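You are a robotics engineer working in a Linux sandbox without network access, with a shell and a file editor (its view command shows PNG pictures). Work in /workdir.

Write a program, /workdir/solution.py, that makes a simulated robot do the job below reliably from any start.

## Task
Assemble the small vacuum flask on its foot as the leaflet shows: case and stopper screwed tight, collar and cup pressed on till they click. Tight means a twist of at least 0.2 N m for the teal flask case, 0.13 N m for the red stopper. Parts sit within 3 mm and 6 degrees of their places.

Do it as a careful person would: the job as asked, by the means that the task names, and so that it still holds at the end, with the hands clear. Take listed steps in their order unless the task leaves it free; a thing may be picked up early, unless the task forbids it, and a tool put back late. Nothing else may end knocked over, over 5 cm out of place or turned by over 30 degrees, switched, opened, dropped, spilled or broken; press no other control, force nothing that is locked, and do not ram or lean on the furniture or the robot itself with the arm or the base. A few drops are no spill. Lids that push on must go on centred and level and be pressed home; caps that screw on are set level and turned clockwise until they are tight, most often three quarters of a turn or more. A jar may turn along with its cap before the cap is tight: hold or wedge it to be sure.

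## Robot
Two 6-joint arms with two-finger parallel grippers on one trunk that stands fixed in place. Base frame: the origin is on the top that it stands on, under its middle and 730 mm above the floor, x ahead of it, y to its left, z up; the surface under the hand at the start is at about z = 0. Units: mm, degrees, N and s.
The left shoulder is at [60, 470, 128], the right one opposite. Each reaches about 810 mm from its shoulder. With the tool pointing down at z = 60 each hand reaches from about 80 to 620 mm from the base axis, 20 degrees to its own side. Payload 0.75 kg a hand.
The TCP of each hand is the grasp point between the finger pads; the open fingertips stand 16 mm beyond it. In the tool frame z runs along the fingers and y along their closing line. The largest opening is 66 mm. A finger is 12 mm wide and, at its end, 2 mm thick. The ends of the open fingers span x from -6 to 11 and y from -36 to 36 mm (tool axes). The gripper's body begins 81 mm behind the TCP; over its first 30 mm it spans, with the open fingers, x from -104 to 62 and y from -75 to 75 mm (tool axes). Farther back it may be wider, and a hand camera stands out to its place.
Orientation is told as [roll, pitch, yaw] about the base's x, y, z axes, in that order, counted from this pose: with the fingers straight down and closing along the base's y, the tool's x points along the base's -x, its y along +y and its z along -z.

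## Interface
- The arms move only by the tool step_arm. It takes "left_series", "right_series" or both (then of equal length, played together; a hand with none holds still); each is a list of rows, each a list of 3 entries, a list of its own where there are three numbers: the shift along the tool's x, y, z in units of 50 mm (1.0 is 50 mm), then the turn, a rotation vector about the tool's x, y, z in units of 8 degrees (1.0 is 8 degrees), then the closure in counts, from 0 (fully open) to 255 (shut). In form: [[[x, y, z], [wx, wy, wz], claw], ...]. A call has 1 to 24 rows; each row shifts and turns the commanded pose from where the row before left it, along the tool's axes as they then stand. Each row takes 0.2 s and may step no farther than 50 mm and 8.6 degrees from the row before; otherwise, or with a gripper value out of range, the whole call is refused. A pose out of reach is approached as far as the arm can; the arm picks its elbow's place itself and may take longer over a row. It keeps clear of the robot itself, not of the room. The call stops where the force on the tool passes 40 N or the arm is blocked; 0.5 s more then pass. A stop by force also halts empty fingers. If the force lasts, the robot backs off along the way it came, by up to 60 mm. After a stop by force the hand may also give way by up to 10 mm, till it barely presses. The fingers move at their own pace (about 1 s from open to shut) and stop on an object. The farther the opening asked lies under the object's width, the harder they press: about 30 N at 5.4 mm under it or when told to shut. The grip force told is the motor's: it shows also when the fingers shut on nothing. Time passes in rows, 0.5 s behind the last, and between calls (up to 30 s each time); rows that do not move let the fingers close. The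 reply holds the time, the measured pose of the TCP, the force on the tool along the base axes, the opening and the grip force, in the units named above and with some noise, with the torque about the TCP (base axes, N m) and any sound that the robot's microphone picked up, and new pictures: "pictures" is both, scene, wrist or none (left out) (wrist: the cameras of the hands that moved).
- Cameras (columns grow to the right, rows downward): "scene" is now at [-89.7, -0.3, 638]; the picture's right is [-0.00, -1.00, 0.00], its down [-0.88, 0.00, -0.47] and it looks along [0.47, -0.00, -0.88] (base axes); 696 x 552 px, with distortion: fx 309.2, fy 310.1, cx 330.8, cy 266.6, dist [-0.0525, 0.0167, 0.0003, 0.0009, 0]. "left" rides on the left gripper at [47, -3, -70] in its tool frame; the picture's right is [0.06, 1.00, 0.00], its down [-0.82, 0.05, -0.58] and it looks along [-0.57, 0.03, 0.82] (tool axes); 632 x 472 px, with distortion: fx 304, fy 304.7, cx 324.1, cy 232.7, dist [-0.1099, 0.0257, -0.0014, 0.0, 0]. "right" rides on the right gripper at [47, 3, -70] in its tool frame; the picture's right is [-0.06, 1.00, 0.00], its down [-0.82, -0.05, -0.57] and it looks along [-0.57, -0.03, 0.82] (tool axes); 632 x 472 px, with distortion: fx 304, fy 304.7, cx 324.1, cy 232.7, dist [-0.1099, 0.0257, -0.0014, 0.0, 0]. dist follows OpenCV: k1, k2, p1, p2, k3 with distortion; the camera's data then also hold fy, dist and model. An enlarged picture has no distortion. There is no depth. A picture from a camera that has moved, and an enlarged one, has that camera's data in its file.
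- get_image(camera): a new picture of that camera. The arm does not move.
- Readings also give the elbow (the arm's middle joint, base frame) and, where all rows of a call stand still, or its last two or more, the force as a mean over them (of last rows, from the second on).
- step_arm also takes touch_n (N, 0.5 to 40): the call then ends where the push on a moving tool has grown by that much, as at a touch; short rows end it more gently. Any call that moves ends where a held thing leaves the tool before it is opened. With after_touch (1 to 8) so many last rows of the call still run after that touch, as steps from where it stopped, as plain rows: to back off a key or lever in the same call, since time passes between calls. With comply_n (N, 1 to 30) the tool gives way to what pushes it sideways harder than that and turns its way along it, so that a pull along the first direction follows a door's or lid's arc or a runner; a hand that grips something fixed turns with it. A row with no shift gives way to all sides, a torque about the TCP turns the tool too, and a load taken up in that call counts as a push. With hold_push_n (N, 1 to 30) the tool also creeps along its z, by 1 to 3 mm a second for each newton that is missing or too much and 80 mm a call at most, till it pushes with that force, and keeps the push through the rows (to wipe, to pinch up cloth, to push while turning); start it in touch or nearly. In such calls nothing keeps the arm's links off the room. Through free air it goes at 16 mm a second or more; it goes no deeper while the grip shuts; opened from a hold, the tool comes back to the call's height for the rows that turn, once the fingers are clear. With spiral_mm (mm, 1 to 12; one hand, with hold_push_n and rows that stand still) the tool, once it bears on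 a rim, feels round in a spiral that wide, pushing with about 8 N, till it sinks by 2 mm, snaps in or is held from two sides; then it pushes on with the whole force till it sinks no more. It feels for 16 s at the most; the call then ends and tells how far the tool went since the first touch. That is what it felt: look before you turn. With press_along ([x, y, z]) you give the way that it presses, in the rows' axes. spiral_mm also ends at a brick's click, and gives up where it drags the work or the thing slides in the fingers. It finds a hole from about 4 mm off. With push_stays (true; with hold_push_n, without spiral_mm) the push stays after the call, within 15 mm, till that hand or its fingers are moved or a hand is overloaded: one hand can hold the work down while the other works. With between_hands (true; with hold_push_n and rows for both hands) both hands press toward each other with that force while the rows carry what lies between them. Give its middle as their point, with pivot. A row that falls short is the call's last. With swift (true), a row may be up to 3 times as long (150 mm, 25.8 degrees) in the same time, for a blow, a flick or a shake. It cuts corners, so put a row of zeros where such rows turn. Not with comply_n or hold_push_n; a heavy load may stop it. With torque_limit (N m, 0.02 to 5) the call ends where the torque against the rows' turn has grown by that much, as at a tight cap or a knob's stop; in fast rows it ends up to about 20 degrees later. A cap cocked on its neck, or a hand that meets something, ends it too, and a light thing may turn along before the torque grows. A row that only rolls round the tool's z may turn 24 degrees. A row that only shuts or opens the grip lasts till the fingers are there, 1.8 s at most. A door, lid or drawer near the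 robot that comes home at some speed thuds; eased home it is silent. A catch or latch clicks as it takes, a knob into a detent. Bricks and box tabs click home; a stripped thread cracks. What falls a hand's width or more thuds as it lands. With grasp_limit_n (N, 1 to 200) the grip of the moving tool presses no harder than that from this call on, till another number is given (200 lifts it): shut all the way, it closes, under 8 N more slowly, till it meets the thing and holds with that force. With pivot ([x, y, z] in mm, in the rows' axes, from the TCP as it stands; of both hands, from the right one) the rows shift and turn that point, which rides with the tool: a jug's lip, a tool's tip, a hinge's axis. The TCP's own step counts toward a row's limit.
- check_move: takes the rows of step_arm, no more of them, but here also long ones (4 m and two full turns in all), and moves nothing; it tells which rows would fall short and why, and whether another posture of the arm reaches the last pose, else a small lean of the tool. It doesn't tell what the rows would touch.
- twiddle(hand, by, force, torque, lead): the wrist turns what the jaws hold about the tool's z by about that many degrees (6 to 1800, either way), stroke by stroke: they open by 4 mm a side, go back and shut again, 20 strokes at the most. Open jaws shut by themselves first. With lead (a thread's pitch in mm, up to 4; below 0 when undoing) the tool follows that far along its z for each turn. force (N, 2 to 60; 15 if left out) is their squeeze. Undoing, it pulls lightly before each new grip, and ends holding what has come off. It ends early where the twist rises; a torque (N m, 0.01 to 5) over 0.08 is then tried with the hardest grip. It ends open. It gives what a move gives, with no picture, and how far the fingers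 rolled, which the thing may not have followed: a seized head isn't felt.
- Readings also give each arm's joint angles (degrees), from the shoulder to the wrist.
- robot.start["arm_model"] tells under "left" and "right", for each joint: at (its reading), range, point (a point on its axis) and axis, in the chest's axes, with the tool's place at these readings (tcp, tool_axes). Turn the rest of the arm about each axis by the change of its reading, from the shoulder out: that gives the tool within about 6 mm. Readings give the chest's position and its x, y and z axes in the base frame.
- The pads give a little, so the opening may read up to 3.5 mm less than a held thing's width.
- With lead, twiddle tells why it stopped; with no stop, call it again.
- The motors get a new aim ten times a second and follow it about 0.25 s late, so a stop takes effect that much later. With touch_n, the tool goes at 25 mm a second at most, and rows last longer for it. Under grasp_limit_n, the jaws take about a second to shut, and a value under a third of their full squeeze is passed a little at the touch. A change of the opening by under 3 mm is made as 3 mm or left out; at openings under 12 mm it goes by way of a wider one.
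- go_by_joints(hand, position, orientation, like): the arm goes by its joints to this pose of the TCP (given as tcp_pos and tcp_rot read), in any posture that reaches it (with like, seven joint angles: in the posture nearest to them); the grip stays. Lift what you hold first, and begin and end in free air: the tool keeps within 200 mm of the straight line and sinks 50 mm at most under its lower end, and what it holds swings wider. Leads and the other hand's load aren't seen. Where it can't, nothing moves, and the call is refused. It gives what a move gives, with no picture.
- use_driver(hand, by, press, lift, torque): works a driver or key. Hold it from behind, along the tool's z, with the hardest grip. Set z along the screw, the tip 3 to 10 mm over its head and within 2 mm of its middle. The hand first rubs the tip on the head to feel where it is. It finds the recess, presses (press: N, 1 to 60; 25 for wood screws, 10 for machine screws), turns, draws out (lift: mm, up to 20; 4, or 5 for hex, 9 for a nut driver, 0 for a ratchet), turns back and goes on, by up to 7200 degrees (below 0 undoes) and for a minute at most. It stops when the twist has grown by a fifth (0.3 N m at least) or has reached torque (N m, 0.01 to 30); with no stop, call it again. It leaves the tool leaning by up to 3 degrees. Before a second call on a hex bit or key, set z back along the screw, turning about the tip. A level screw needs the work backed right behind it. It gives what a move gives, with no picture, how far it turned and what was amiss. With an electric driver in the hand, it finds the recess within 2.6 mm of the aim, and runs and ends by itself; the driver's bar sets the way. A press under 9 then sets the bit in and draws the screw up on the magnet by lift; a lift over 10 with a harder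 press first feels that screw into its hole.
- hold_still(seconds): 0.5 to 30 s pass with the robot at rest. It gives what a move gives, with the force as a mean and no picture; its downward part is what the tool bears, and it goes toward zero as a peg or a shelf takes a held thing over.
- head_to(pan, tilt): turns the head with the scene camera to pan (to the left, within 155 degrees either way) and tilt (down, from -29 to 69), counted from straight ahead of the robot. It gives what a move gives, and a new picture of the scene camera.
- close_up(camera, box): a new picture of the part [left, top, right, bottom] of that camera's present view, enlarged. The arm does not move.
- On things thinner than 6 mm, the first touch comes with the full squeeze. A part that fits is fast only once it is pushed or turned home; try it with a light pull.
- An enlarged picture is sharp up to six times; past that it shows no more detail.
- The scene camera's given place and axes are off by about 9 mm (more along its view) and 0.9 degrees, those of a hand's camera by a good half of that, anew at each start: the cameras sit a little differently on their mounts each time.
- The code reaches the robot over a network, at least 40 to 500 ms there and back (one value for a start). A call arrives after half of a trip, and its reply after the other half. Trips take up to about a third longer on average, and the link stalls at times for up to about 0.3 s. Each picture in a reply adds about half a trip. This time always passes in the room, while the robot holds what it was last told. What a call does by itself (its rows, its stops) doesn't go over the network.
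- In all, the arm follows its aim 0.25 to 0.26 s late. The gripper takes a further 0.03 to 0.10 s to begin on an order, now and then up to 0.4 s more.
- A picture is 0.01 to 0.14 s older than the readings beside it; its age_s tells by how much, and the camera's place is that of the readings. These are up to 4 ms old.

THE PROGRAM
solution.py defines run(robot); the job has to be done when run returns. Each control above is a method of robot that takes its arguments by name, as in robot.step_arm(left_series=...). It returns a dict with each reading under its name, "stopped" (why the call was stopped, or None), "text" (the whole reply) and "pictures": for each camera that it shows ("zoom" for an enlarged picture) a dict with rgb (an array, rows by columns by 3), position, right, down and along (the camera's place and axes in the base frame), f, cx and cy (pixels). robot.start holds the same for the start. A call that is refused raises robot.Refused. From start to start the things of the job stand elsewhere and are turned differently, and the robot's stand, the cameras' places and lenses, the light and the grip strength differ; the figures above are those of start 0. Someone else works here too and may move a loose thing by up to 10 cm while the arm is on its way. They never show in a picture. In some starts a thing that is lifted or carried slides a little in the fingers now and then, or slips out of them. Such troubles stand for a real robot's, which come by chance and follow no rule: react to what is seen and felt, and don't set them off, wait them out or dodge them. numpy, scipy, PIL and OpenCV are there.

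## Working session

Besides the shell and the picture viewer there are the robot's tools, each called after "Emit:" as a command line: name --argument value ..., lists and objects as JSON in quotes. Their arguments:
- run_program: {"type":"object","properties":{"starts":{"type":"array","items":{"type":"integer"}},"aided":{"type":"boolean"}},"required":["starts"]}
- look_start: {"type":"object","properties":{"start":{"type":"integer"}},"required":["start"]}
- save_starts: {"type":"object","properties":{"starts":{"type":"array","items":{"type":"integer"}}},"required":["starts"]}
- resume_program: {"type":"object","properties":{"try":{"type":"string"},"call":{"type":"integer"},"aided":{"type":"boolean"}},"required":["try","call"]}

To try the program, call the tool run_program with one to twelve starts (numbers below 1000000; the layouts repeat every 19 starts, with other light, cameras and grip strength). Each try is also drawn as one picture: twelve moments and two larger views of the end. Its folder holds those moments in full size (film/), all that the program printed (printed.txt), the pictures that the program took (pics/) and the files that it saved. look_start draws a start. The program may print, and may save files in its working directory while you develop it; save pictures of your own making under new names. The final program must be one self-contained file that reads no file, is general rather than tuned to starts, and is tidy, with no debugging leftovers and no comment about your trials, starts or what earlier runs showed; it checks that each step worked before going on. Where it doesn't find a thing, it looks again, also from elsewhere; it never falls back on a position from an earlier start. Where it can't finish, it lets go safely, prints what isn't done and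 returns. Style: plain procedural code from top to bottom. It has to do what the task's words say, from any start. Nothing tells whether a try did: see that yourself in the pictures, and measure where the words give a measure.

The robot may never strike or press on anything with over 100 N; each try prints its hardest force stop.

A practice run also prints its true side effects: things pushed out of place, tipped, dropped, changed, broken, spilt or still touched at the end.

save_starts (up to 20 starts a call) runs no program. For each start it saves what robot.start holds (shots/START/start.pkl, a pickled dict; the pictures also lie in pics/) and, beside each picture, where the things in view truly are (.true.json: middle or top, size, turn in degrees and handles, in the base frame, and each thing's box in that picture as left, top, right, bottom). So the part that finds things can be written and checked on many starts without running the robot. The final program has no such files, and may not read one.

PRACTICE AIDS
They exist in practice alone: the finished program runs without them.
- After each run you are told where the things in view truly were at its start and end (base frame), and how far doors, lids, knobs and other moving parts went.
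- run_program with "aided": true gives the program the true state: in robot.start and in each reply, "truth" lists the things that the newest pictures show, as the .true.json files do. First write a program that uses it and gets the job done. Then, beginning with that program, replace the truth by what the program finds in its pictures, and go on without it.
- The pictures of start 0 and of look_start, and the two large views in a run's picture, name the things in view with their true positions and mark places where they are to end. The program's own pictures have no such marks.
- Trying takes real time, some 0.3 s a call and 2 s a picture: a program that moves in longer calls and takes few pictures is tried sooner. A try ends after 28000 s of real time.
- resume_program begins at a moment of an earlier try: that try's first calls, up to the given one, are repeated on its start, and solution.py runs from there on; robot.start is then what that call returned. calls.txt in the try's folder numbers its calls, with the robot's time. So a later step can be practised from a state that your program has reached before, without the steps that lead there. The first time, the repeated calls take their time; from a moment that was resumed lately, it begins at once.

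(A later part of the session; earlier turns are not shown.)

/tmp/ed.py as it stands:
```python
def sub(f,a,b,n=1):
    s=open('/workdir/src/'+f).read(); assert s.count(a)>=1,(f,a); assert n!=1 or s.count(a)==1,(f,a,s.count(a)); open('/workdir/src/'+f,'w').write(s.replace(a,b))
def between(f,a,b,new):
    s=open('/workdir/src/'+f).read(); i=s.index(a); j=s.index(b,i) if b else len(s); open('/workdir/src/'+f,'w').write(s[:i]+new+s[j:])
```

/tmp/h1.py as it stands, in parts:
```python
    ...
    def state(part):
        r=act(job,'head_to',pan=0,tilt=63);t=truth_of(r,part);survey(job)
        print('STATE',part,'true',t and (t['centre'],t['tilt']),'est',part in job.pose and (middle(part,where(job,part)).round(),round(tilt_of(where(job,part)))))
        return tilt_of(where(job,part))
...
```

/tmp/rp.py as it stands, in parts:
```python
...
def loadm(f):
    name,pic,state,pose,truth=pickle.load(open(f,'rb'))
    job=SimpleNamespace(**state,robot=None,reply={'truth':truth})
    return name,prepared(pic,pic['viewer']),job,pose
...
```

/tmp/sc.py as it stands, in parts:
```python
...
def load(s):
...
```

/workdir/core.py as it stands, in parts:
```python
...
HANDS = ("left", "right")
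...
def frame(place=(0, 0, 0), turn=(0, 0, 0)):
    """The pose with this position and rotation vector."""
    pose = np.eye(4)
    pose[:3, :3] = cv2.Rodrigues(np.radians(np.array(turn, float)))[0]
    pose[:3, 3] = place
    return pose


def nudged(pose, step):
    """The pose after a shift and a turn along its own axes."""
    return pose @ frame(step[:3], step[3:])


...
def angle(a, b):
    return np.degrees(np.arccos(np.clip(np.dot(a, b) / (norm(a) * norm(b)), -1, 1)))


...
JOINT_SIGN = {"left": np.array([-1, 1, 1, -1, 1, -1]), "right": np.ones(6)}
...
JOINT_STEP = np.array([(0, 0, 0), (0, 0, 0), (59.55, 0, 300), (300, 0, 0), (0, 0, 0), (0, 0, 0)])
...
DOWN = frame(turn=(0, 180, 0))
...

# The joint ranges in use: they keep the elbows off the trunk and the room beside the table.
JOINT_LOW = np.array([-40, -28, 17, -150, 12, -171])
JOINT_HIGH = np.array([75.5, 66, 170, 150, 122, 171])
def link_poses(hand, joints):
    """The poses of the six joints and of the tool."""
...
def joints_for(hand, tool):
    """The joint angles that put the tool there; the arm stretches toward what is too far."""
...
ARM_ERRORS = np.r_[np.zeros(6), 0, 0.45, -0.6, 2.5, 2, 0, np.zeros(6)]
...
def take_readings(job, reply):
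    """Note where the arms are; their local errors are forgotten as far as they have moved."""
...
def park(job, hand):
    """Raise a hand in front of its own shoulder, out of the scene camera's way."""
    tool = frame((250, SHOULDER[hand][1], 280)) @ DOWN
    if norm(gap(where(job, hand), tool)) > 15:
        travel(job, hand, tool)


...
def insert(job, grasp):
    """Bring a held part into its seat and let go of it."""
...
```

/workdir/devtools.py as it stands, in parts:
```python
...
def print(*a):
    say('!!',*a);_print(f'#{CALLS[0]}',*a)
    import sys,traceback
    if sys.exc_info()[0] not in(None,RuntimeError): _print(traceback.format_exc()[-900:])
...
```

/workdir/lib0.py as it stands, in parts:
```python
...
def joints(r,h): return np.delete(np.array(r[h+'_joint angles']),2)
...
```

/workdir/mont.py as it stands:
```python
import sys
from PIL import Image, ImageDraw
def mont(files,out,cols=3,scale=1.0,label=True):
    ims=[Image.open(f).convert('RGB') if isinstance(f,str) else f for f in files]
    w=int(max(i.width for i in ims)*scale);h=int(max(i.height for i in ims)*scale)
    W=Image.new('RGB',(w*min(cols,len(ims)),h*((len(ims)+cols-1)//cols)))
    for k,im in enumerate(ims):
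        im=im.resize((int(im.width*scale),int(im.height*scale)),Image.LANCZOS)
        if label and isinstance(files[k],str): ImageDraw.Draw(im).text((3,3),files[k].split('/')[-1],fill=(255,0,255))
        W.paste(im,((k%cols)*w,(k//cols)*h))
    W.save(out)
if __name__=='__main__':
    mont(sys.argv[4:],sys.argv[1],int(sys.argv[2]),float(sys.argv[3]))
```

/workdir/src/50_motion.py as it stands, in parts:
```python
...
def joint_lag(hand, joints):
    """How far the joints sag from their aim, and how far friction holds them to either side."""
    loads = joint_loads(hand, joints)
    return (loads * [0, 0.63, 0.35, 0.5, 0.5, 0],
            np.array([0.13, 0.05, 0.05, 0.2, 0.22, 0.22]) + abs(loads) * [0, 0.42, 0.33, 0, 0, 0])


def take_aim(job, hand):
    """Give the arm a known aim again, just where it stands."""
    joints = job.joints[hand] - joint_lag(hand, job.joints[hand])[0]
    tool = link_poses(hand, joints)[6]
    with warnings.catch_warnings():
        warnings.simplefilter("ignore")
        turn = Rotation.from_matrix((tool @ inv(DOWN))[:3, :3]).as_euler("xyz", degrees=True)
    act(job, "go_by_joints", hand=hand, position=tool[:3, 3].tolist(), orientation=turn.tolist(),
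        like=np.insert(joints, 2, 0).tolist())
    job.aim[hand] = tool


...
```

```bash
cd /workdir; cat src/80_steps.py; cat devtools.py
```

```text
# ---------------------------------------------------------------- taking and placing

def tool_for(job, grasp):
    return spun(where(job, grasp.part), grasp.turn) @ grasp.tool


def hover(job, grasp):
    """Bring the open fingers up to a part, looking at it twice on the way."""
    hand, part = grasp.hand, grasp.part

    def look():
        if not observe(job, hand, [part]):
            if not on_stack(job, part, where(job, part)):
                forget(job, part)
            raise RuntimeError(f"the {part} is not where it was")

    job.grasp = grasp
    set_jaws(job, hand, grasp.opening)
    travel(job, hand, backed(hand, tool_for(job, grasp), grasp.back))
    loosen(job, part, [2, 2, 0, 0, 0, 1])
    look()
    settle(job, hand, backed(hand, tool_for(job, grasp), grasp.back - 22), within=2.5)
    look()


def approach(job, grasp):
    """Bring the open fingers round a part."""
    hover(job, grasp)
    close_in(job, grasp.hand, tool_for(job, grasp))


def pick(job, grasp):
    """Take a part from where it rests and lift it."""
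    hand, part = grasp.hand, grasp.part
    approach(job, grasp)
    set_jaws(job, hand, grasp.shut, grasp_limit_n=SQUEEZE[part])
    job.held_width = job.opening[hand]
    require(0.7 * grasp.width < job.held_width < grasp.width + 3, f"the fingers missed the {part}")
    up = rise(job, part, where(job, part))
    held = inv(where(job, hand)) @ spun(where(job, part), grasp.turn)
    held[1, 3] -= apply(held, grasp.tool[:3, 3])[1]
    put(job, part, hand, held, [0.5, 0.5, 0.4, 1, 1, 1.5])
    observe(job, hand, [part])
    slide_to(job, hand, lifted(where(job, hand), up))
    require(observe(job, hand, [part]), f"the {part} sits badly in the fingers")


def release(job, hand, opening):
    """Let go of what a hand holds, and draw the fingers back from it."""
    part = load_of(job, hand)
    if part and push(job, hand) > 5:
        take_aim(job, hand)
    if part:
        put(job, part, None, where(job, part), [1, 1, 1, 1.5, 1.5, 0.1])
    set_jaws(job, hand, opening)
    slide_to(job, hand, backed(hand, where(job, hand), 45))


def turn_at(job, grasp, goal):
    """The turn about its axis with which the held part is best set down at a goal, if any."""
    room = room_at(job, grasp.hand, grasp.part, goal)
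    room.opening = grasp.opening
    return best_turn(job, grasp.hand, goal, inv(job.pose[grasp.part]), room, 45,
                     rise(job, grasp.part, goal))[1]


def lower(job, hand, part, goal, height, within):
    """Lower a held part to this height over a goal, or till it bears. Gives the height left."""
    descend(job, hand, job.pose[part][:3, 3], lifted(goal, height)[:3, 3], within,
            goal[2, 3] + SEAT[part][2] + 3)
    return where(job, part)[2, 3] - goal[2, 3]


def lay_out(job, grasp, *wished):
    """Set a held part down on the table: as wished, or else as well as the hand can."""
    hand, part = grasp.hand, grasp.part
    tilts = (90, 80, 100, 70, 110) if part in LONG else (0, *ON_EDGE, 180, 30)
    others = (islice(spare_places(job, hand, part, tilt), 64) for tilt in tilts)
    for place in chain(wished, *others):
        turn = turn_at(job, grasp, lifted(place, 4))
        if turn is not None:
            tool = spun(place, turn) @ inv(job.pose[part])
            travel(job, hand, lifted(tool, 30))
            observe(job, hand, [part])
            lower(job, hand, part, place, 0, 10)
            release(job, hand, grasp.opening)
            park(job, hand)
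            lose(job, part)
            return
    raise RuntimeError(f"there is no place to put the {part} down")


def insert(job, grasp):
    """Bring a held part into its seat and let go of it."""
    hand, part = grasp.hand, grasp.part
    _, _, loose, free = SEAT[part]

    def best_side():
        turn = turn_at(job, grasp, seat_of(job, part))
        require(turn is not None, f"the {part} can't be brought to its seat as it is held")
        return turn

    def tool(height):
        return lifted(spun(seat_of(job, part), turn) @ inv(job.pose[part]), height)

    def look():
        seen = observe(job, hand, [part, "foot", *job.done[-2:]])
        require(part in seen, f"the {part} sits badly in the fingers")
        return seen

    def down(height, within):
        return lower(job, hand, part, seat_of(job, part), height, within)

    top = ["foot", *job.done][-1]
    for _ in range(3):
        turn, held = best_side(), job.pose[part]
        peek(job, hand, tool(free + 5), top)
        require({"foot", *job.done[-2:]} & set(look()), f"the {top} is not where it was")
        if angle(held[:3, 2], job.pose[part][:3, 2]) > 5:
            turn = best_side()
        travel(job, hand, tool(free + 20))
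        settle(job, hand, tool(free + 13), job.pose[part][:3, 3], 2.5)
        down(free + 5, 1.2)
        look()
        if tilt_of(where(job, part)) > 2.5:
            settle(job, hand, tool(free + 8), job.pose[part][:3, 3], 2.5)
        down(free + 1.5, 0.8)
        centre(job, hand, job.pose[part][:3, 3], seat_of(job, part)[:3, 3], 1 if part in LONG else 0.5)
        if part == "case" and down(110, 1.5) < 115:
            look()
            slide_to(job, hand, tool(25), 8)
            look()
        # The finger inside the seal can meet the liner's rim before the seal is down.
        if down(loose - 1, 1.2) < loose + (7.5 if part == "seal" else 5.5):
            release(job, hand, grasp.opening)
            inspect(job, hand, part, loose)
            return
        slide_to(job, hand, lifted(where(job, hand), rise(job, part, where(job, part))))
    raise RuntimeError(f"the {part} does not go into its seat")


def is_seated(job, part, height):
    """Whether a part is level, centred and no higher than this over its seat."""
    pose = where(job, part)
    x, y, z = (pose - seat_of(job, part))[:3, 3]
    return np.hypot(x, y) < 2.5 and z < height + 3.8 and tilt_of(pose) < 4.5


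def inspect(job, hand, part, height):
    """See that a part which was let go of rests in its seat, at about this height."""
    picture = photograph(job, hand)
    measure(job, picture, "foot")
    put_in_seat(job, part, height)
    if not track(job, picture, part, [3, 3, 4, 8, 8, 0]):
        require(seen_closely(job, part), f"the {part} is not in its seat")
    require(is_seated(job, part, height), f"the {part} sits askew")


# ---------------------------------------------------------------- making fast

# For the screwed parts: how deep the fingers reach down them, the jaws' opening, their
# squeeze, and the twist (N m) to end at.
SCREWED = {"case": (11, 62, 28, 0.3), "stopper": (9, 50, 20, 0.22)}
# How many catches have to have clicked in when a part is done.
CLICKS = {"collar": 1, "stopper": 1, "cup": 2}


def turn_down(job, hand, rows, pace, torque):
    """Turn what the fingers hold clockwise under a light push. True where the twist ended it."""
    for _ in range(0, rows, 20):
        steps = [np.array([0, 0, 0, 0, 0, pace])] * 20
        send_rows(job, hand, steps, hold_push_n=3, torque_limit=torque)
        if job.reply["stopped"]:
            return "torque" in job.reply["stopped"]
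    return False


def press(job, hand, force, **options):
    downward = (-where(job, hand)[2, :3]).tolist()
    send_rows(job, hand, [np.zeros(6)] * 10, hold_push_n=force, press_along=downward, **options)


def hold_collar(job, hand):
    """Grip the collar from the side and keep it down, as it would turn with the stopper."""
    approach(job, from_beside(job, hand, "collar", 11))
    set_jaws(job, hand, 0, grasp_limit_n=20)
    require(job.opening[hand] > 40, "the fingers missed the collar")
    press(job, hand, 3, push_stays=True)


def screw(job, grasp, squeeze, strokes, lowest=-np.inf):
    """Turn a part, stroke by stroke, till it is this low or its twist stops even a slow turn."""
    hand, part, clicks = grasp.hand, grasp.part, job.clicks
    torque, tight = SCREWED[part][3], False

    def tool():
        return spun(upright(part, where(job, part)), grasp.turn) @ grasp.tool

    hover(job, grasp)
    for _ in range(strokes):
        wound = np.r_[job.joints[hand][:5], -160 * JOINT_SIGN[hand][5]]
        follow(job, hand, joint_path(hand, job.joints[hand], wound, 35))
        loosen(job, part, [0.5, 0.5, 3, 0.3, 0.3, 0])
        require(part in observe(job, hand, ["foot", part]), f"the {part} is not where it was")
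        if upright(part, where(job, part))[2, 3] < SEAT[part][1] + lowest:
            break
        rolled = inv(tool()) @ where(job, hand)
        close_in(job, hand, spun(tool(), np.degrees(np.arctan2(rolled[1, 0], rolled[0, 0]))))
        set_jaws(job, hand, 0, grasp_limit_n=squeeze)
        require(job.opening[hand] > grasp.opening - 25, f"the fingers missed the {part}")
        tight = turn_down(job, hand, 60, 5, torque) and turn_down(job, hand, 20, 1, torque)
        take_aim(job, hand)
        set_jaws(job, hand, grasp.opening)
        # The fingers creep down as they turn, and must be clear before the wrist unwinds.
        slide_to(job, hand, lifted(where(job, hand), (tool() - where(job, hand))[2, 3] + 15))
        if tight or job.clicks < clicks:
            break
    slide_to(job, hand, backed(hand, where(job, hand), 30))
    require(job.clicks >= clicks, "the collar has sprung loose")
    return tight


def tighten(job, part):
    """Screw a part tight. The stopper is first run down lightly, so as not to cock the collar."""
    depth, opening, squeeze, _ = SCREWED[part]
    grasp = from_above(job, part, depth, opening, (0, 1.5, 3))
    hand, helper = grasp.hand, other_hand(grasp.hand)
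    if part == "stopper":
        screw(job, grasp, 11, 4, 1.5)
        park(job, hand)
        hold_collar(job, helper)
    require(screw(job, grasp, squeeze, 8), f"the {part} does not get tight")
    if part == "stopper":
        release(job, helper, 66)
    inspect(job, hand, part, 0)


def press_home(job, part):
    """Press on a part with both fingertips, harder and harder, till it clicks."""
    opening = 20 if part == "cup" else 42 if "stopper" in stacked(job) else 36
    grasp = from_above(job, part, -4, opening, (0, 10, -10, 20, -20))
    hand = grasp.hand
    approach(job, grasp)
    for force in (8, 16, 23, 30):
        if force < 20 or job.clicks < CLICKS[part]:
            press(job, hand, force)
    take_aim(job, hand)
    slide_to(job, hand, backed(hand, where(job, hand), 12))
    release(job, hand, 60)
    require(job.clicks >= CLICKS[part], f"the {part} did not click")
    inspect(job, hand, part, 0)
    park(job, hand)


# ---------------------------------------------------------------- the job

def mount(job, part):
    """Take one step toward having a part home on the stack, and note it when it is."""
    if not is_seated(job, part, SEAT[part][2]):
        grasp = way_to_seat(job, part)
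        if grasp is None:
            grasp, place = way_to_table(job, part)
            pick(job, grasp)
            lay_out(job, grasp, place)
            return
        pick(job, grasp)
        insert(job, grasp)
        park(job, grasp.hand)
    elif not seen_closely(job, part):
        lose(job, part)
        raise RuntimeError(f"the {part} is not in its seat")
    if job.clicks < CLICKS.get(part, 0):
        press_home(job, "collar" if part == "stopper" else part)
    if part in SCREWED:
        tighten(job, part)
    require(job.clicks >= CLICKS.get(part, 0), "the collar has sprung loose")
    job.done.append(part)


def clear_hands(job):
    """Put down what is held, open what is shut, and take both hands out of the way."""
    for hand in HANDS:
        part = load_of(job, hand)
        if part:
            pose = where(job, part)
            if on_stack(job, part, pose):
                slide_to(job, hand, lifted(where(job, hand), rise(job, part, pose)))
            lay_out(job, job.grasp)
        elif job.claw[hand] == 255 and job.opening[hand] > 3:
            release(job, hand, job.opening[hand] + 12)
        park(job, hand)


def let_go(job):
    """As a last resort, lower what is still held till it bears, and open the fingers."""
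    for hand in HANDS:
        with suppress(RuntimeError, job.robot.Refused):
            if load_of(job, hand):
                park(job, hand)
                for _ in range(100):
                    if push(job, hand) > 6:
                        break
                    sink(job, hand, 4)
                release(job, hand, 66)


def run(robot):
    job = new_job(robot)
    for hand in HANDS:
        find_fingers(job, hand)
    aim_head(job)
    for _ in range(40):
        try:
            clear_hands(job)
            if len(job.failed) > 14:
                break
            survey(job)
            if len(job.done) == len(PARTS):
                print("The flask is assembled.")
                return
            if "foot" not in job.pose:
                hunt(job, "foot")
            for hand in HANDS:
                if hand not in job.calibrated:
                    calibrate(job, hand)
            part = PARTS[len(job.done)]
            if part not in job.pose:
                hunt(job, part)
            mount(job, part)
        except Exception as trouble:
            print(f"Trouble: {trouble}.")
            job.failed.append(job.grasp)
    let_go(job)
    print("Not done: " + ", ".join(PARTS[len(job.done):]) + ".")

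# ======== development only
import pickle,time as _time
np.set_printoptions(precision=2,suppress=True,linewidth=200)
TRUE={'cushion':'black liner cushion','liner':'silvered glass liner','ring':'orange shoulder ring','seal':'white mouth seal','case':'teal flask case','collar':'cream pouring collar','stopper':'red stopper','cup':'cream cup','foot':'flask foot'}
def say(*a):
    with open('dev.txt','a') as f: print(*a,file=f)
def truth_of(reply,name):
    t=reply.get('truth') or []
    if isinstance(t,dict): t=t.get('things',t)
    for x in t:
        if x['name']==TRUE.get(name,name): return x
def overlay(job,picture,name,fit,tag):
    im=cv2.resize(picture['rgb'],None,fx=2,fy=2,interpolation=cv2.INTER_CUBIC)
    poses={o:where(job,o) for o in (*HANDS,*job.pose)}
    for pose,col in((poses[name],(255,0,255)),(fit.pose,(0,255,0))):
        poses[name]=pose;P,T=visible_edges(job,picture['viewer'],name,poses)
        for u in project(picture,apply(inv(poses[picture['viewer']])@pose,P)):
            if abs(u).max()<5000: cv2.circle(im,(int(round(u[0]*2+.5)),int(round(u[1]*2+.5))),1,col,-1)
    if not picture['viewer'].startswith('scene'): im=np.ascontiguousarray(im[::-1,::-1])
    cv2.putText(im,tag,(10,30),0,.9,(255,255,0),2);return im
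def state_of(job):
    d={k:v for k,v in vars(job).items() if k not in('robot','reply')}
    d['lens']={h:{k:v for k,v in p.items() if k not in('rgb','smooth','ridges')} for h,p in d.get('lens',{}).items()};return d
_measure=measure;_match=match;LOUD=[0];COUNT=[0];CALLS=[0]
def match(job,picture,name):
    fit=_match(job,picture,name)
    if not LOUD[0] or picture['viewer'].startswith('scene') and picture['f']==750: return fit
    COUNT[0]+=1
    tag=f"{COUNT[0]:03d}@{CALLS[0]} {picture['viewer'][:5]} {name} share {fit.share:.2f} n {fit.count} surprise {fit.surprise:.1f}"
    t=truth_of(job.reply,name);tr=''
    if t and name in HEIGHT: tr=f"est-true {middle(name,fit.pose)-t['centre']} tilt {angle(fit.pose[:3,2],(0,0,1)):.1f}/{t['tilt']}"
    if fit.count==0: return fit
    say('   ',tag,'step',fit.step,'sd',np.sqrt((fit.slope@job.cover@fit.slope.T).diagonal()[:3]),tr)
    if SAVE:
        cv2.imwrite(f'm{COUNT[0]:03d}_{name}.jpg',overlay(job,picture,name,fit,tag)[...,::-1],[cv2.IMWRITE_JPEG_QUALITY,80])
        pickle.dump((name,{k:v for k,v in picture.items() if k not in('smooth','ridges')},state_of(job),fit.pose,job.reply.get('truth')),open(f'm{COUNT[0]:03d}_{name}.pkl','wb'))
    return fit
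SAVE=True
def measure(job,picture,name):
    LOUD[0]=1;r=_measure(job,picture,name);LOUD[0]=0;return r
def held_at(job,h):
    for n in PARTS:
        if job.parent.get(n)==h and 'foot' in job.pose and norm(where(job,n)[:2,3]-where(job,'foot')[:2,3])<15 and SEAT[n][0] in job.pose:
            return f"seat+{(where(job,n)-seat_of(job,n))[:3,3].round(1)} {angle(where(job,n)[:3,2],(0,0,1)):.1f}deg"
    return where(job,h)[:3,3].round(1)
_act=act;_enl=enlarged
def enlarged(job,camera,box):
    CALLS[0]+=1;return _enl(job,camera,box)
def act(job,control,**k):
    try: r=_act(job,control,**k)
    except job.robot.Refused as e:
        say('REFUSED',control,e);raise
    except RuntimeError:
        CALLS[0]+=1;say('LOST',CALLS[0],job.reply['stopped'],job.reply.get('heard'),[(h,where(job,h)[:3,3].round(),job.opening[h]) for h in HANDS]);raise
    CALLS[0]+=1
    if 'pictures' not in k or r['stopped']:
        h=k.get('hand') or ('left' if 'left_series' in k else 'right')
        opts={a:(len(b) if a.endswith('series') else b) for a,b in k.items() if a not in('position','orientation','like','hand')}
        extra=[l for l in r['text'].split('\n') if not l.startswith(('left_','right_','time_s','chest','head pan','left joints allow','right joints allow')) and l.strip()]
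        say(f"  #{CALLS[0]} {r['time_s']:.1f}s {control} {h[0]} {opts} at {held_at(job,h)} F {r[h+'_ft_force']} open {r[h+'_opening']} grip {r[h+'_grip_force']}",r['stopped'] or '',' | '.join(extra)[:400])
    return r
def brief(r):
    if isinstance(r,SimpleNamespace): return ' '.join(f'{k}={v:.1f}' if isinstance(v,float) else f'{k}={v}' for k,v in vars(r).items() if k!='tool')
    if isinstance(r,tuple): return [brief(x) for x in r]
    if isinstance(r,np.ndarray) and r.shape==(4,4): return f'{r[:3,3].round()} axis {r[:3,2].round(2)}'
    return r
def _traced(name):
    f=globals()[name]
    def g(job,*a,**k):
        say(f'> {name}',*[x for x in a if isinstance(x,(str,int,float,list))]);t=_time.process_time()
        r=f(job,*a,**k)
        say(f'< {name}',brief(r),f'cpu {_time.process_time()-t:.1f}')
        if name in SNAP: pickle.dump(state_of(job),open(f'state{CALLS[0]:03d}.pkl','wb'))
        return r
    globals()[name]=g
SNAP=('survey',)
for _n in('survey','calibrate','way_to_seat','way_to_table','from_above','from_beside','hold_collar','look_closer','pick','screw','tighten','press_home','mount','lower','lay_out','insert','inspect','hunt','seen_closely'):
    if _n in globals(): _traced(_n)
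def resumed(robot):
    import base64,zlib
    job=SimpleNamespace(**pickle.loads(zlib.decompress(base64.b64decode(STATE))),robot=robot,reply=robot.start);CALLS[0]=STATE_CALL
    return job
def tr(job,hand,part):
    r=job.reply;t=[truth_of(r,n) for n in(part,'foot')]
    say('     j6',job.joints[hand][5].round(1),'tcp',where(job,hand)[:3,3].round(1),'tilt',angle(where(job,hand)[:3,2],(0,0,-1)).round(1),'F',r[hand+'_ft_force'],'T',r[hand+'_torque'],[(x['centre'],x['yaw'],x['tilt']) for x in t if x],r['stopped'] or '')

_print=print
def say(*a):
    with open('dev.txt','a') as f: _print(*a,file=f)
def print(*a):
    say('!!',*a);_print(f'#{CALLS[0]}',*a)
    import sys,traceback
    if sys.exc_info()[0] not in(None,RuntimeError): _print(traceback.format_exc()[-900:])
_is_seated=is_seated
def is_seated(job,part,height):
    r=_is_seated(job,part,height);t=truth_of(job.reply,part)
    if on_stack(job,part,where(job,part)): say('SEATED',part,height,r,(where(job,part)-seat_of(job,part))[:3,3].round(1),round(angle(where(job,part)[:3,2],(0,0,1)),1),t and (t['centre'],t['tilt']))
    return r
_turn_down=turn_down
def turn_down(job,hand,rows,pace,torque):
    r=_turn_down(job,hand,rows,pace,torque)
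    t={n:truth_of(job.reply,n) for n in('stopper','collar','case','foot')}
    say('   TURN',r,'j6',job.joints[hand][5].round(1),'T',job.reply[hand+'_torque'],'helper',job.reply[other_hand(hand)+'_ft_force'],where(job,other_hand(hand))[2,3].round(1),[(n,x['centre'][2],x['yaw']) for n,x in t.items() if x])
    return r
```

```bash
cd /workdir; cat src/20_estimate.py; cat /tmp/rp.py; cat build.sh
```

```text
# ---------------------------------------------------------------- the estimate

ARM_ERRORS = np.r_[np.zeros(6), 0, 0.45, -0.6, 2.5, 2, 0, np.zeros(6)]
ARM_DOUBT = np.r_[2, 2, 2, 4, 2, 2, 0, 0.3, 0.5, 1.2, 1, 0, 0.04, 0.04, 0.05, 0.12, 0.1, 0.1]


def new_job(robot):
    """All that is known: readings, poses with their parents, and their joint covariance."""
    job = SimpleNamespace(
        robot=robot, slot={}, pose={}, parent={}, tool={}, joints={}, opening={}, aim={},
        claw={hand: 0 for hand in HANDS}, errors={hand: ARM_ERRORS.copy() for hand in HANDS},
        lens={}, tiles=[], leaflet=None, calibrated=[], done=[], last={}, upset={}, failed=[],
        grasp=None, held_width=0, clicks=0)
    size = 0
    for name in HANDS + ("left camera", "right camera", "scene camera", *PROFILE):
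        count = len(ARM_ERRORS) if name in HANDS else 6
        job.slot[name] = np.arange(size, size + count)
        size += count
    job.cover = np.zeros((size, size))
    take_readings(job, robot.start)
    for hand in HANDS:
        doubt_arm(job, hand)
        mount = inv(job.tool[hand]) @ camera_pose(robot.start["pictures"][hand])
        put(job, hand + " camera", hand, mount, [4.5, 4.5, 4.5, 0.6, 0.6, 0.6])
        job.aim[hand] = None
    return job


def doubt_arm(job, hand):
    """Take an arm's errors to be as uncertain as before any picture."""
    job.cover[job.slot[hand]] = job.cover[:, job.slot[hand]] = 0
    job.cover[job.slot[hand], job.slot[hand]] = ARM_DOUBT ** 2


def imagined(job):
    """A copy of what is known, to try something out on."""
    return SimpleNamespace(**{key: value if key in ("robot", "reply", "lens") else deepcopy(value)
                              for key, value in vars(job).items()})


def camera_pose(picture):
    pose = frame(picture["position"])
    axes = np.column_stack([picture["right"], picture["down"], picture["along"]])
    pose[:3, :3] = Rotation.from_matrix(axes).as_matrix()
    return pose


def take_readings(job, reply):
    """Note where the arms are; their local errors are forgotten as far as they have moved."""
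    for hand in HANDS:
        tool = frame(reply[hand + "_tcp_pos"])
        turn = Rotation.from_euler("xyz", reply[hand + "_tcp_rot"], degrees=True)
        tool[:3, :3] = turn.as_matrix() @ DOWN[:3, :3]
        joints = joints_for(hand, tool)
        keep = np.exp(-(norm(joints - job.joints.get(hand, joints)) / 50) ** 1.5)
        local = job.slot[hand][12:]
        job.errors[hand][12:] *= keep
        job.cover[local] *= keep
        job.cover[:, local] *= keep
        job.cover[local, local] += (1 - keep ** 2) * ARM_DOUBT[12:] ** 2
        job.tool[hand], job.joints[hand] = tool, joints
        job.opening[hand] = reply[hand + "_opening"]
    job.reply = reply


def put(job, name, parent, pose, doubt):
    """Believe that a thing is at this pose on its parent, give or take the doubt."""
    job.pose[name], job.parent[name] = pose, parent
    job.cover[job.slot[name]] = job.cover[:, job.slot[name]] = 0
    loosen(job, name, doubt)


def last_place(job, name):
    return middle(name, where(job, name)) if name in job.pose else job.last.get(name)


def forget(job, name):
    job.last[name] = last_place(job, name)
    del job.pose[name], job.parent[name]


def lose(job, part):
    """Note that a part may now lie anywhere and any way up, and how its axis last stood."""
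    job.upset[part] = where(job, part)[:3, 2]
    forget(job, part)
    if part in job.done:
        job.done.remove(part)


def load_of(job, hand):
    return next((part for part in PARTS if job.parent.get(part) == hand), None)


def loosen(job, name, doubt):
    """Allow for shifts and turns of this size.

    A part in a hand moves about the pads, a loose one about its middle along the table's
    axes, and anything else about its own origin.
    """
    pose = about = job.pose[name]
    if name in PROFILE and job.parent[name] in HANDS:
        about = frame(PAD / 2)
    elif name in PROFILE and job.parent[name] is None:
        about = frame(middle(name, pose))
    between = inv(pose) @ about
    turn, root = between[:3, :3], np.zeros((6, 6))
    root[:3, :3] = root[3:, 3:] = turn
    root[:3, 3:] = np.radians(np.cross(between[:3, 3], turn.T).T)
    job.cover[np.ix_(job.slot[name], job.slot[name])] += root * np.square(doubt) @ root.T


def middle(name, pose):
    return apply(pose, (0, 0, HEIGHT[name] / 2))


def upright(name, pose):
    """The pose of a thing that stands straight, with its top in the same place."""
    return frame(apply(pose, (0, 0, HEIGHT[name])) - [0, 0, HEIGHT[name]])


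def tool_at(job, hand, joints, change=0):
    """The true pose of the tool when the joints read so."""
    return link_poses(hand, joints + joint_errors(hand, joints, job.errors[hand] + change))[6]


def reading_for(job, hand, tool):
    """What the joints have to read for the tool to be truly there."""
    joints = joints_for(hand, tool)
    return joints - joint_errors(hand, joints, job.errors[hand])


def where(job, name, change=None):
    """A thing's pose in the base frame, optionally after a change of the estimate."""
    if name is None:
        return np.eye(4)
    own = np.zeros(len(job.slot[name])) if change is None else change[job.slot[name]]
    if name in HANDS:
        return tool_at(job, name, job.joints[name], own)
    return where(job, job.parent[name], change) @ nudged(job.pose[name], own)


def relation(job, viewer, name):
    """A thing's pose as seen from another, and how that depends on the estimate."""
    pose = inv(where(job, viewer)) @ where(job, name)
    slope = np.zeros((6, len(job.cover)))
    for link in (viewer, name):
        while link is not None:
            for i in job.slot[link]:
                if job.cover[i, i] > 0:
                    change = np.zeros(len(job.cover))
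                    change[i] = 0.01
                    moved = inv(where(job, viewer, change)) @ where(job, name, change)
                    slope[:, i] = gap(pose, moved) / 0.01
            link = job.parent.get(link)
    return pose, slope


def seat_of(job, part):
    """Where a part belongs: upright, and centred on what it goes on."""
    under, home, _, _ = SEAT[part]
    x, y, _ = apply(where(job, under), (0, 0, HEIGHT[under]))
    return frame((x, y, home))


def stacked(job):
    """The parts that are on the stack, whether made fast or not, from the top down."""
    return [part for part in PARTS[::-1] if job.parent.get(part) in ("foot", *PARTS)]


def put_in_seat(job, part, height):
    under = SEAT[part][0]
    pose = inv(where(job, under)) @ lifted(seat_of(job, part), height)
    put(job, part, under, pose, [0.7, 0.7, 1, 1, 1, 0.1])


def absorb(job, fit):
    """Correct the whole estimate by what the match of one outline has shown."""
    before = fit.slope @ job.cover @ fit.slope.T + fit.shape_doubt
    after = inv(inv(before) + fit.weight)
    gain = job.cover @ fit.slope.T @ inv(before)
    change = gain @ after @ fit.pull
    job.cover -= gain @ (before - after) @ gain.T
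    job.cover = (job.cover + job.cover.T) / 2
    for hand in HANDS:
        job.errors[hand] += change[job.slot[hand]]
    for name in job.pose:
        job.pose[name] = nudged(job.pose[name], change[job.slot[name]])


import sys,glob,pickle; sys.path.insert(0,'/workdir')
import core
from core import *
from mont import mont
from PIL import Image
np.set_printoptions(precision=2,suppress=True,linewidth=200)
exec(open('/workdir/devtools.py').read().split('_match=match')[0])
def loadm(f):
    name,pic,state,pose,truth=pickle.load(open(f,'rb'))
    job=SimpleNamespace(**state,robot=None,reply={'truth':truth})
    return name,prepared(pic,pic['viewer']),job,pose
def crop(job,pic,name,fit,tag='',size=440):
    im=overlay(job,pic,name,fit,'');c=project(pic,apply(inv(where(job,pic['viewer']))@fit.pose,(0,0,HEIGHT.get(name,0)/2)))*2
    if not pic['viewer'].startswith('scene'): c=np.array(im.shape[1::-1])-c
    im=Image.fromarray(im).crop(tuple(np.r_[c-size/2,c+size/2].astype(int)))
    from PIL import ImageDraw;ImageDraw.Draw(im).text((3,3),tag,fill=(255,255,0));return im
#!/bin/sh
# usage: build.sh [extra files...]
cd /workdir; cat src/[0-9]*.py > core.py; cat core.py "$@" > solution.py; python3 -m py_compile solution.py
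```

View /workdir/runs/037_start11/film.png

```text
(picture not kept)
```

```bash
cd /workdir; cat > /tmp/p1.py <<'E'
exec(open('/tmp/rp.py').read())
name,pic,job,pose=loadm('runs/037_start11/m008_foot.pkl')
print('joints',job.joints['left'],'aim',joints_for('left',job.aim['left']))
def fake_follow(job,hand,path):
    for j in path: print('   path',j,link_poses(hand,j)[6][:3,3])
    real(job,hand,path)
def fake_send(job,hand,steps,**o):
    a=job.aim[hand]
    for s in steps:
        a=nudged(a,s);print(s,'|',a[:3,3],joints_for(hand,a))
real=core.follow
core.follow=fake_follow;core.send_rows=fake_send
core.park(job,'left')
E
python3 /tmp/p1.py
```

```text
joints [ 73.66  61.47  14.12 -18.49 116.18 122.99] aim [ 73.81  59.31  16.75 -18.55 114.94 123.63]
   path [ 70.37  57.33  18.42 -17.73 115.48 117.25] [291.25 -14.94 126.04]
   path [ 67.09  53.18  22.72 -16.96 114.78 111.51] [314.25   4.37 144.53]
   path [ 63.81  49.03  27.02 -16.2  114.07 105.78] [335.13  25.99 162.37]
   path [ 60.52  44.89  31.32 -15.43 113.37 100.04] [353.66  49.64 179.45]
   path [ 57.24  40.74  35.62 -14.66 112.67  94.3 ] [369.65  75.04 195.68]
   path [ 53.96  36.6   39.92 -13.9  111.96  88.56] [382.94 101.87 210.96]
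   path [ 50.67  32.45  44.22 -13.13 111.26  82.82] [393.42 129.79 225.21]
   path [ 47.39  28.31  48.52 -12.37 110.56  77.09] [401.01 158.47 238.35]
   path [ 44.11  24.16  52.82 -11.6  109.85  71.35] [405.68 187.57 250.29]
   path [ 40.82  20.02  57.12 -10.83 109.15  65.61] [407.45 216.73 260.98]
   path [ 37.54  15.87  61.42 -10.07 108.45  59.87] [406.38 245.62 270.34]
   path [ 34.26  11.73  65.72  -9.3  107.74  54.13] [402.56 273.92 278.32]
   path [ 30.97   7.58  70.02  -8.54 107.04  48.4 ] [396.13 301.32 284.88]
   path [ 27.69   3.44  74.32  -7.77 106.34  42.66] [387.26 327.54 289.97]
   path [ 24.41  -0.71  78.62  -7.   105.63  36.92] [376.16 352.31 293.56]
   path [ 21.12  -4.86  82.92  -6.24 104.93  31.18] [363.07 375.4  295.62]
   path [ 17.84  -9.    87.22  -5.47 104.22  25.44] [348.26 396.63 296.14]
   path [ 14.56 -13.15  91.52  -4.71 103.52  19.71] [331.99 415.84 295.11]
   path [ 11.27 -17.29  95.82  -3.94 102.82  13.97] [314.58 432.91 292.54]
   path [  7.99 -21.44 100.11  -3.17 102.11   8.23] [296.33 447.75 288.42]
   path [  4.71 -25.58 104.41  -2.41 101.41   2.49] [277.55 460.35 282.78]
   path [  1.42 -29.73 108.71  -1.64 100.71  -3.25] [258.55 470.7  275.64]
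[-18.36  -6.16  -6.71  -0.28   0.74   1.54] | [278.79 -22.69 128.08] [ 72.05  56.25  20.09 -17.98 113.98 120.76]
[-18.43  -5.63  -6.97  -0.28   0.74   1.54] | [291.92 -13.68 140.99] [ 70.26  54.65  20.53 -17.58 114.45 117.37]
[-34.32  -6.14  -8.94  -0.67   1.01   2.94] | [314.52   6.23 160.7 ] [ 66.98  50.54  24.41 -16.82 113.91 111.56]
[-34.38  -1.2   -8.34  -0.56   1.03   2.93] | [334.96  28.38 179.26] [ 63.69  46.44  28.37 -16.05 113.34 105.77]
[-33.72   3.65  -7.74  -0.45   1.04   2.92] | [353.02  52.48 196.66] [ 60.4   42.35  32.41 -15.28 112.74  99.99]
[-32.35   8.3   -7.14  -0.33   1.05   2.9 ] | [368.52  78.24 212.86] [ 57.12  38.27  36.49 -14.52 112.13  94.22]
[-30.32  12.65  -6.52  -0.21   1.04   2.89] | [381.33 105.32 227.85] [ 53.83  34.19  40.62 -13.75 111.49  88.45]
[-27.7   16.58  -5.89  -0.09   1.03   2.87] | [391.34 133.39 241.58] [ 50.55  30.12  44.79 -12.98 110.84  82.69]
[-24.55  20.02  -5.22   0.03   1.01   2.85] | [398.49 162.11 254.01] [ 47.26  26.05  48.98 -12.21 110.18  76.94]
[-20.99  22.9   -4.52   0.14   0.97   2.83] | [402.78 191.16 265.12] [ 43.98  21.99  53.19 -11.45 109.5   71.18]
[-17.09  25.15  -3.78   0.26   0.92   2.81] | [404.23 220.18 274.85] [ 40.7   17.93  57.42 -10.68 108.83  65.44]
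[-12.99  26.76  -3.01   0.36   0.86   2.8 ] | [402.91 248.85 283.2 ] [ 37.41  13.88  61.66  -9.91 108.14  59.69]
[-8.78 27.69 -2.2   0.46  0.78  2.78] | [398.92 276.87 290.11] [ 34.13   9.83  65.92  -9.14 107.45  53.94]
[-4.57 27.97 -1.34  0.55  0.69  2.76] | [392.41 303.94 295.58] [ 30.84   5.79  70.18  -8.37 106.76  48.2 ]
[-0.48 27.61 -0.45  0.62  0.6   2.74] | [383.54 329.79 299.58] [ 27.56   1.75  74.45  -7.6  106.07  42.46]
[ 3.4  26.66  0.48  0.69  0.49  2.72] | [372.53 354.18 302.1 ] [ 24.28  -2.29  78.73  -6.83 105.37  36.72]
[ 6.99 25.16  1.45  0.74  0.38  2.7 ] | [359.61 376.9  303.13] [ 20.99  -6.33  83.01  -6.06 104.67  30.97]
[10.2  23.2   2.45  0.77  0.26  2.69] | [345.03 397.76 302.66] [ 17.71 -10.36  87.3   -5.29 103.97  25.23]
[12.97 20.84  3.48  0.79  0.14  2.67] | [329.06 416.63 300.7 ] [ 14.43 -14.4   91.59  -4.53 103.27  19.49]
[15.27 18.17  4.53  0.79  0.01  2.65] | [311.99 433.38 297.26] [ 11.14 -18.43  95.88  -3.76 102.57  13.75]
[17.05 15.3   5.61  0.77 -0.11  2.64] | [294.12 447.96 292.35] [  7.86 -22.47 100.17  -2.99 101.87   8.02]
[18.3  12.3   6.7   0.74 -0.23  2.62] | [275.75 460.33 285.99] [  4.58 -26.5  104.46  -2.22 101.17   2.28]
[19.03  9.28  7.81  0.69 -0.35  2.61] | [257.17 470.51 278.21] [  1.29 -30.54 108.76  -1.45 100.46  -3.46]
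```

```bash
cd /workdir; cat > /tmp/probe1.py <<'E'

def run(robot):
    np.set_printoptions(precision=1,suppress=True,linewidth=200)
    r=robot.start
    def show(r,tag):
        tool=frame(r['left_tcp_pos']);tool[:3,:3]=Rotation.from_euler('xyz',r['left_tcp_rot'],degrees=True).as_matrix()@DOWN[:3,:3]
        print(tag,r['left_tcp_pos'],r['left_tcp_rot'],r['left_joint angles'],'ik',joints_for('left',tool),r['left_elbow'],r.get('stopped'))
        return tool
    tool=show(r,'start')
    import pickle
    s=pickle.load(open('/workdir/shots/0/start.pkl','rb')) if 0 else None
    joints=joints_for('left',tool)
    turn=Rotation.from_matrix((tool@inv(DOWN))[:3,:3]).as_euler('xyz',degrees=True)
    r=robot.go_by_joints(hand='left',position=tool[:3,3].tolist(),orientation=turn.tolist(),like=np.insert(joints,2,0).tolist());show(r,'same');print(r['text'][-400:])
    tool=frame((300,470,300))@DOWN
    joints=joints_for('left',tool)
    r=robot.go_by_joints(hand='left',position=tool[:3,3].tolist(),orientation=[0,0,0],like=np.insert(joints,2,0).tolist());show(r,'park');print(r['text'][-400:])
E
cat core.py /tmp/probe1.py > solution.py
python3 -c "
import pickle
s=pickle.load(open('shots/0/start.pkl','rb'))
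for j in s['arm_model']['left']['joints'] if 'joints' in s['arm_model']['left'] else s['arm_model']['left']: print(j)
print(s.keys())"
```

```text
at
range
point
axis
slides
tcp
tool_axes
dict_keys(['stopped', 'text', 'time_s', 'left_tcp_pos', 'left_tcp_rot', 'left_ft_force', 'left_torque', 'left_opening', 'left_grip_force', 'left_joint angles', 'left_elbow', 'right_tcp_pos', 'right_tcp_rot', 'right_ft_force', 'right_torque', 'right_opening', 'right_grip_force', 'right_joint angles', 'right_elbow', 'chest position', 'chest axes', 'head pan, tilt', 'pictures', 'arm_model'])
```

Emit:
resume_program --try "037_start11" --call 26 --aided true

```text
start 11: the program ran to its end; ended at 71 s after 2 calls; force stops 0; side effects: none; picture: runs/038_start11/film.png
truly, at the start (base frame, mm): black liner cushion middle [438.0, 194.0, 10.0], turned -3.0 degrees; silvered glass liner middle [301.0, 190.0, 24.0], turned -32.0 degrees; orange shoulder ring middle [190.0, 195.0, 7.0], turned 155.0 degrees; white mouth seal middle [411.0, -57.0, 6.0], turned -137.0 degrees; teal flask case middle [391.0, -193.0, 24.0], turned -180.0 degrees; cream pouring collar middle [428.0, 66.0, 11.0], turned 49.0 degrees; red stopper middle [261.0, -100.0, 15.0], turned -53.0 degrees; cream cup middle [139.0, 42.0, 29.0], turned -112.0 degrees; flask foot middle [300.0, 30.0, 16.0], turned -90.0 degrees; flask leaflet middle [624.0, 30.0, 133.0], turned -90.0 degrees
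truly, at the end (base frame, mm): black liner cushion middle [438.0, 194.0, 10.0], turned -3.0 degrees; silvered glass liner middle [301.0, 190.0, 24.0], turned -32.0 degrees; orange shoulder ring middle [190.0, 195.0, 7.0], turned 155.0 degrees; white mouth seal middle [411.0, -57.0, 6.0], turned -137.0 degrees; teal flask case middle [391.0, -193.0, 24.0], turned -180.0 degrees; cream pouring collar middle [428.0, 66.0, 11.0], turned 49.0 degrees; red stopper middle [261.0, -100.0, 15.0], turned -53.0 degrees; cream cup middle [139.0, 42.0, 29.0], turned -112.0 degrees; burnt flower die middle [270.0, 640.0, 16.0], turned -90.0 degrees
start [517.6, 409.6, 379.9] [2.7, -15.8, -1.3] [9.6, 36.5, 0.0, 0.9, -6.2, 127.1, 4.2] ik [  9.7  26.4  21.3  -5.5 116.9   5.6] [283.1, 432.0, 334.0] stopped in row 23 (left hand): the arm was blocked; the commanded pose is now the measured one
same [519.8, 409.3, 375.6] [2.7, -15.1, -1.2] [9.6, 36.4, 0.0, 2.2, -6.1, 126.7, 4.5] ik [  9.6  27.5  20.3  -5.5 117.6   5.6] [283.1, 432.0, 334.0] None
6, -470.6, 275.9]
right_tcp_rot: [0.2, 0.6, 0.0]
right_ft_force: [0.7, -0.3, 0.2]
right_torque: [0.01, 0.04, -0.03]
right_opening: 65.9
right_grip_force: 0.1
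right_joint angles: [-0.4, -31.7, 0.0, 110.0, 0.2, 102.4, -0.4]
right_elbow: [-47.1, -469.0, 415.0]
chest position: [0.1, -0.1, 128.0]
chest axes: [[1.0, 0.0, 0.0], [0.0, 1.0, 0.0], [0.0, 0.0, 1.0]]
head pan, tilt: [0.1, 63.1]
stops so far: 1
park [303.6, 470.0, 295.3] [0.3, 1.2, 0.2] [0.3, -19.7, 0.0, 97.3, -0.3, 103.7, 0.3] ik [  0.2 -19.7  97.3  -0.3 103.6   0.4] [15.1, 470.1, 431.0] None
6, -470.6, 275.8]
right_tcp_rot: [0.2, 0.6, 0.0]
right_ft_force: [-0.1, 0.6, 1.1]
right_torque: [-0.02, 0.04, 0.02]
right_opening: 65.9
right_grip_force: 0.1
right_joint angles: [-0.4, -31.7, 0.0, 110.0, 0.2, 102.4, -0.4]
right_elbow: [-47.1, -469.0, 415.0]
chest position: [0.1, -0.1, 128.0]
chest axes: [[1.0, 0.0, 0.0], [0.0, 1.0, 0.0], [0.0, 0.0, 1.0]]
head pan, tilt: [0.1, 63.1]
stops so far: 1
```

```bash
cd /workdir; cat > /tmp/p2.py <<'E'
import glob,pickle,numpy as np,sys,re
sys.path.insert(0,'/workdir')
for d in sorted(glob.glob('runs/03[2-7]_start*')):
    low={}
    for f in sorted(glob.glob(d+'/m*.pkl')):
        try: name,pic,state,pose,truth=pickle.load(open(f,'rb'))
        except Exception as e: continue
        h=pic['viewer'].split()[0]
        if h=='scene': continue
        e=state['joints'][h][2]
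        key='cal' if len(state['calibrated'])<2 else (state['grasp'].part if state['grasp'] else '?')+('*' if h in state['parent'].values() and any(state['parent'].get(p)==h for p in('cushion','liner','ring','seal','case','collar','stopper','cup')) else '')
        if e<30: low[key]=min(low.get(key,99),round(float(e)))
    print(d[5:],low,flush=True)
E
timeout 550 python3 /tmp/p2.py; python3 -c "
import pickle
s=pickle.load(open('shots/0/start.pkl','rb'));print(s['arm_model']['left']['range'])"; df -h /workdir | tail -1
```

```text
032_start4 {'cal': 26}
032_start6 {'cal': 19}
032_start7 {'cal': 23}
032_start8 {'cal': 18, 'ring*': 22}
033_start4 {'cal': 27}
033_start6 {'cal': 18, 'cup*': 22}
033_start8 {'cal': 16, 'ring*': 20}
033_start9 {'cal': 24}
034_start10 {'cal': 19}
034_start4 {'cal': 26}
035_start1 {}
035_start2 {'cal': 24}
035_start3 {'cal': 18, 'cup*': 28}
035_start5 {'cal': 20, 'seal*': 20}
036_start11 {'cal': 20}
036_start12 {'cal': 21}
036_start13 {'cal': 16, 'ring*': 28, 'seal*': 28}
036_start14 {'cal': 29}
036_start15 {'cal': 23}
036_start16 {'cal': 19}
036_start17 {}
036_start18 {'cal': 16, 'stopper': 30}
037_start11 {'cal': 11}
037_start13 {'cal': 17, 'ring*': 29, 'seal*': 29}
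037_start15 {'cal': 23}
037_start17 {}
[[-175.0, 175.0], [-104.0, 70.0], [0.0, 0.0], [2.0, 178.0], [-175.0, 175.0], [-105.0, 126.0], [-175.0, 175.0]]
/dev/vda        252G  9.9G   72G  13% /
```

```bash
cd /workdir; cp -r src /tmp/src_037; cat > /tmp/e1.py <<'E'
exec(open('/tmp/ed.py').read())
sub('10_geometry.py','''# The joint ranges in use: they keep the elbows off the trunk and the room beside the table.
JOINT_LOW = np.array([-40, -28, 17, -150, 12, -171])''','''# The joint ranges in use. They keep the elbows off the trunk and the room beside the table,
# and bent: an elbow that is stretched straight can swing through and jam at its stop.
JOINT_LOW = np.array([-40, -28, 27, -150, 12, -171])''')
sub('50_motion.py','''    """Give the arm a known aim again, just where it stands."""
    joints = job.joints[hand] - joint_lag(hand, job.joints[hand])[0]
''','''    """Give the arm a known aim again, just where it stands, unless its elbow has swung through."""
    joints = job.joints[hand] - joint_lag(hand, job.joints[hand])[0]
    if job.reply[hand + "_joint angles"][3] < angle(JOINT_STEP[2], (0, 0, 1)):
        joints += [0, -20, 35, 0, -15 * JOINT_SIGN[hand][4], 0]
''')
E
python3 /tmp/e1.py; ./build.sh; cat > /tmp/probe1.py <<'E'

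def run(robot):
    np.set_printoptions(precision=1,suppress=True,linewidth=200)
    job=SimpleNamespace(robot=robot,slot={'left':np.arange(18),'right':np.arange(18,36)},cover=np.zeros((36,36)),errors={h:ARM_ERRORS.copy() for h in HANDS},joints={},tool={},opening={},aim={'left':None,'right':None},parent={},pose={},clicks=0,held_width=0,claw={'left':0,'right':0},leaflet=None)
    take_readings(job,robot.start)
    def show(tag): r=job.reply;print(tag,r['left_tcp_pos'],r['left_tcp_rot'],r['left_joint angles'],job.joints['left'])
    show('start');take_aim(job,'left');show('aim');park(job,'left');show('park')
E
cat core.py /tmp/probe1.py > solution.py
```

```text
(no output)
```

Emit:
resume_program --try "037_start11" --call 26 --aided true

```text
start 11: the program crashed; ended at 73 s after 2 calls; force stops 0; side effects: none; picture: runs/039_start11/film.png
truly, at the start (base frame, mm): black liner cushion middle [438.0, 194.0, 10.0], turned -3.0 degrees; silvered glass liner middle [301.0, 190.0, 24.0], turned -32.0 degrees; orange shoulder ring middle [190.0, 195.0, 7.0], turned 155.0 degrees; white mouth seal middle [411.0, -57.0, 6.0], turned -137.0 degrees; teal flask case middle [391.0, -193.0, 24.0], turned -180.0 degrees; cream pouring collar middle [428.0, 66.0, 11.0], turned 49.0 degrees; red stopper middle [261.0, -100.0, 15.0], turned -53.0 degrees; cream cup middle [139.0, 42.0, 29.0], turned -112.0 degrees; flask foot middle [300.0, 30.0, 16.0], turned -90.0 degrees; flask leaflet middle [624.0, 30.0, 133.0], turned -90.0 degrees
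truly, at the end (base frame, mm): black liner cushion middle [438.0, 194.0, 10.0], turned -3.0 degrees; silvered glass liner middle [301.0, 190.0, 24.0], turned -32.0 degrees; orange shoulder ring middle [190.0, 195.0, 7.0], turned 155.0 degrees; white mouth seal middle [411.0, -57.0, 6.0], turned -137.0 degrees; teal flask case middle [391.0, -193.0, 24.0], turned -180.0 degrees; cream pouring collar middle [428.0, 66.0, 11.0], turned 49.0 degrees; red stopper middle [261.0, -100.0, 15.0], turned -53.0 degrees; cream cup middle [139.0, 42.0, 29.0], turned -112.0 degrees
start [517.6, 409.6, 379.9] [2.7, -15.8, -1.3] [9.6, 36.5, 0.0, 0.9, -6.2, 127.1, 4.2] [  9.7  26.4  21.3  -5.5 116.9   5.6]
aim [517.7, 410.1, 378.9] [3.1, -15.0, -1.9] [9.6, 34.6, 0.0, 5.1, -6.2, 125.6, 3.8] [  9.6  28.8  16.9  -5.8 119.7   4.6]
Traceback (most recent call last):
  File "solution.py", line 1953, in run
    show('start');take_aim(job,'left');show('aim');park(job,'left');show('park')
                                                   ~~~~^^^^^^^^^^^^
  File "solution.py", line 1243, in park
    travel(job, hand, tool)
    ~~~~~~^^^^^^^^^^^^^^^^^
  File "solution.py", line 1235, in travel
    follow(job, hand, [joints for a, b in legs
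    ~~~~~~^^^^^^^^^^^^^^^^^^^^^^^^^^^^^^^^^^^^
  File "solution.py", line 1021, in follow
    send_rows(job, hand, steps)
    ~~~~~~~~~^^^^^^^^^^^^^^^^^^
  File "solution.py", line 993, in send_rows
    require(feeling or not reply["stopped"], f"the {hand} arm was stopped: {reply['stopped']}")
    ~~~~~~~^^^^^^^^^^^^^^^^^^^^^^^^^^^^^^^^^^^^^^^^^^^^^^^^^^^^^^^^^^^^^^^^^^^^^^^^^^^^^^^^^^^^
  File "solution.py", line 934, in require
    raise RuntimeError(trouble)
RuntimeError: the left arm was stopped: stopped in row 12 (left hand): the arm was blocked; the commanded pose is now the measured one
```

```bash
cd /workdir; cat runs/039_start11/calls.txt | tail -4; cat > /tmp/probe1.py <<'E'

def run(robot):
    np.set_printoptions(precision=1,suppress=True,linewidth=200)
    job=SimpleNamespace(robot=robot,slot={'left':np.arange(18),'right':np.arange(18,36)},cover=np.zeros((36,36)),errors={h:ARM_ERRORS.copy() for h in HANDS},joints={},tool={},opening={},aim={'left':None,'right':None},parent={},pose={},clicks=0,held_width=0,claw={'left':0,'right':0},leaflet=None)
    take_readings(job,robot.start)
    def show(tag): r=job.reply;print(tag,r['time_s'],r['left_tcp_pos'],r['left_tcp_rot'],r['left_joint angles'],job.joints['left'],'aim',job.aim['left'] is not None and job.aim['left'][:3,3],[l for l in r['text'].split('\n') if not l.startswith(('left_','right_','time','chest','head'))])
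    show('start')
    for i in range(3): take_aim(job,'left');show('aim')
E
cat core.py /tmp/probe1.py > solution.py
```

```text
25 61.5 s step_arm
26 67.5 s step_arm
27 69.4 s go_by_joints
28 73.0 s step_arm
```

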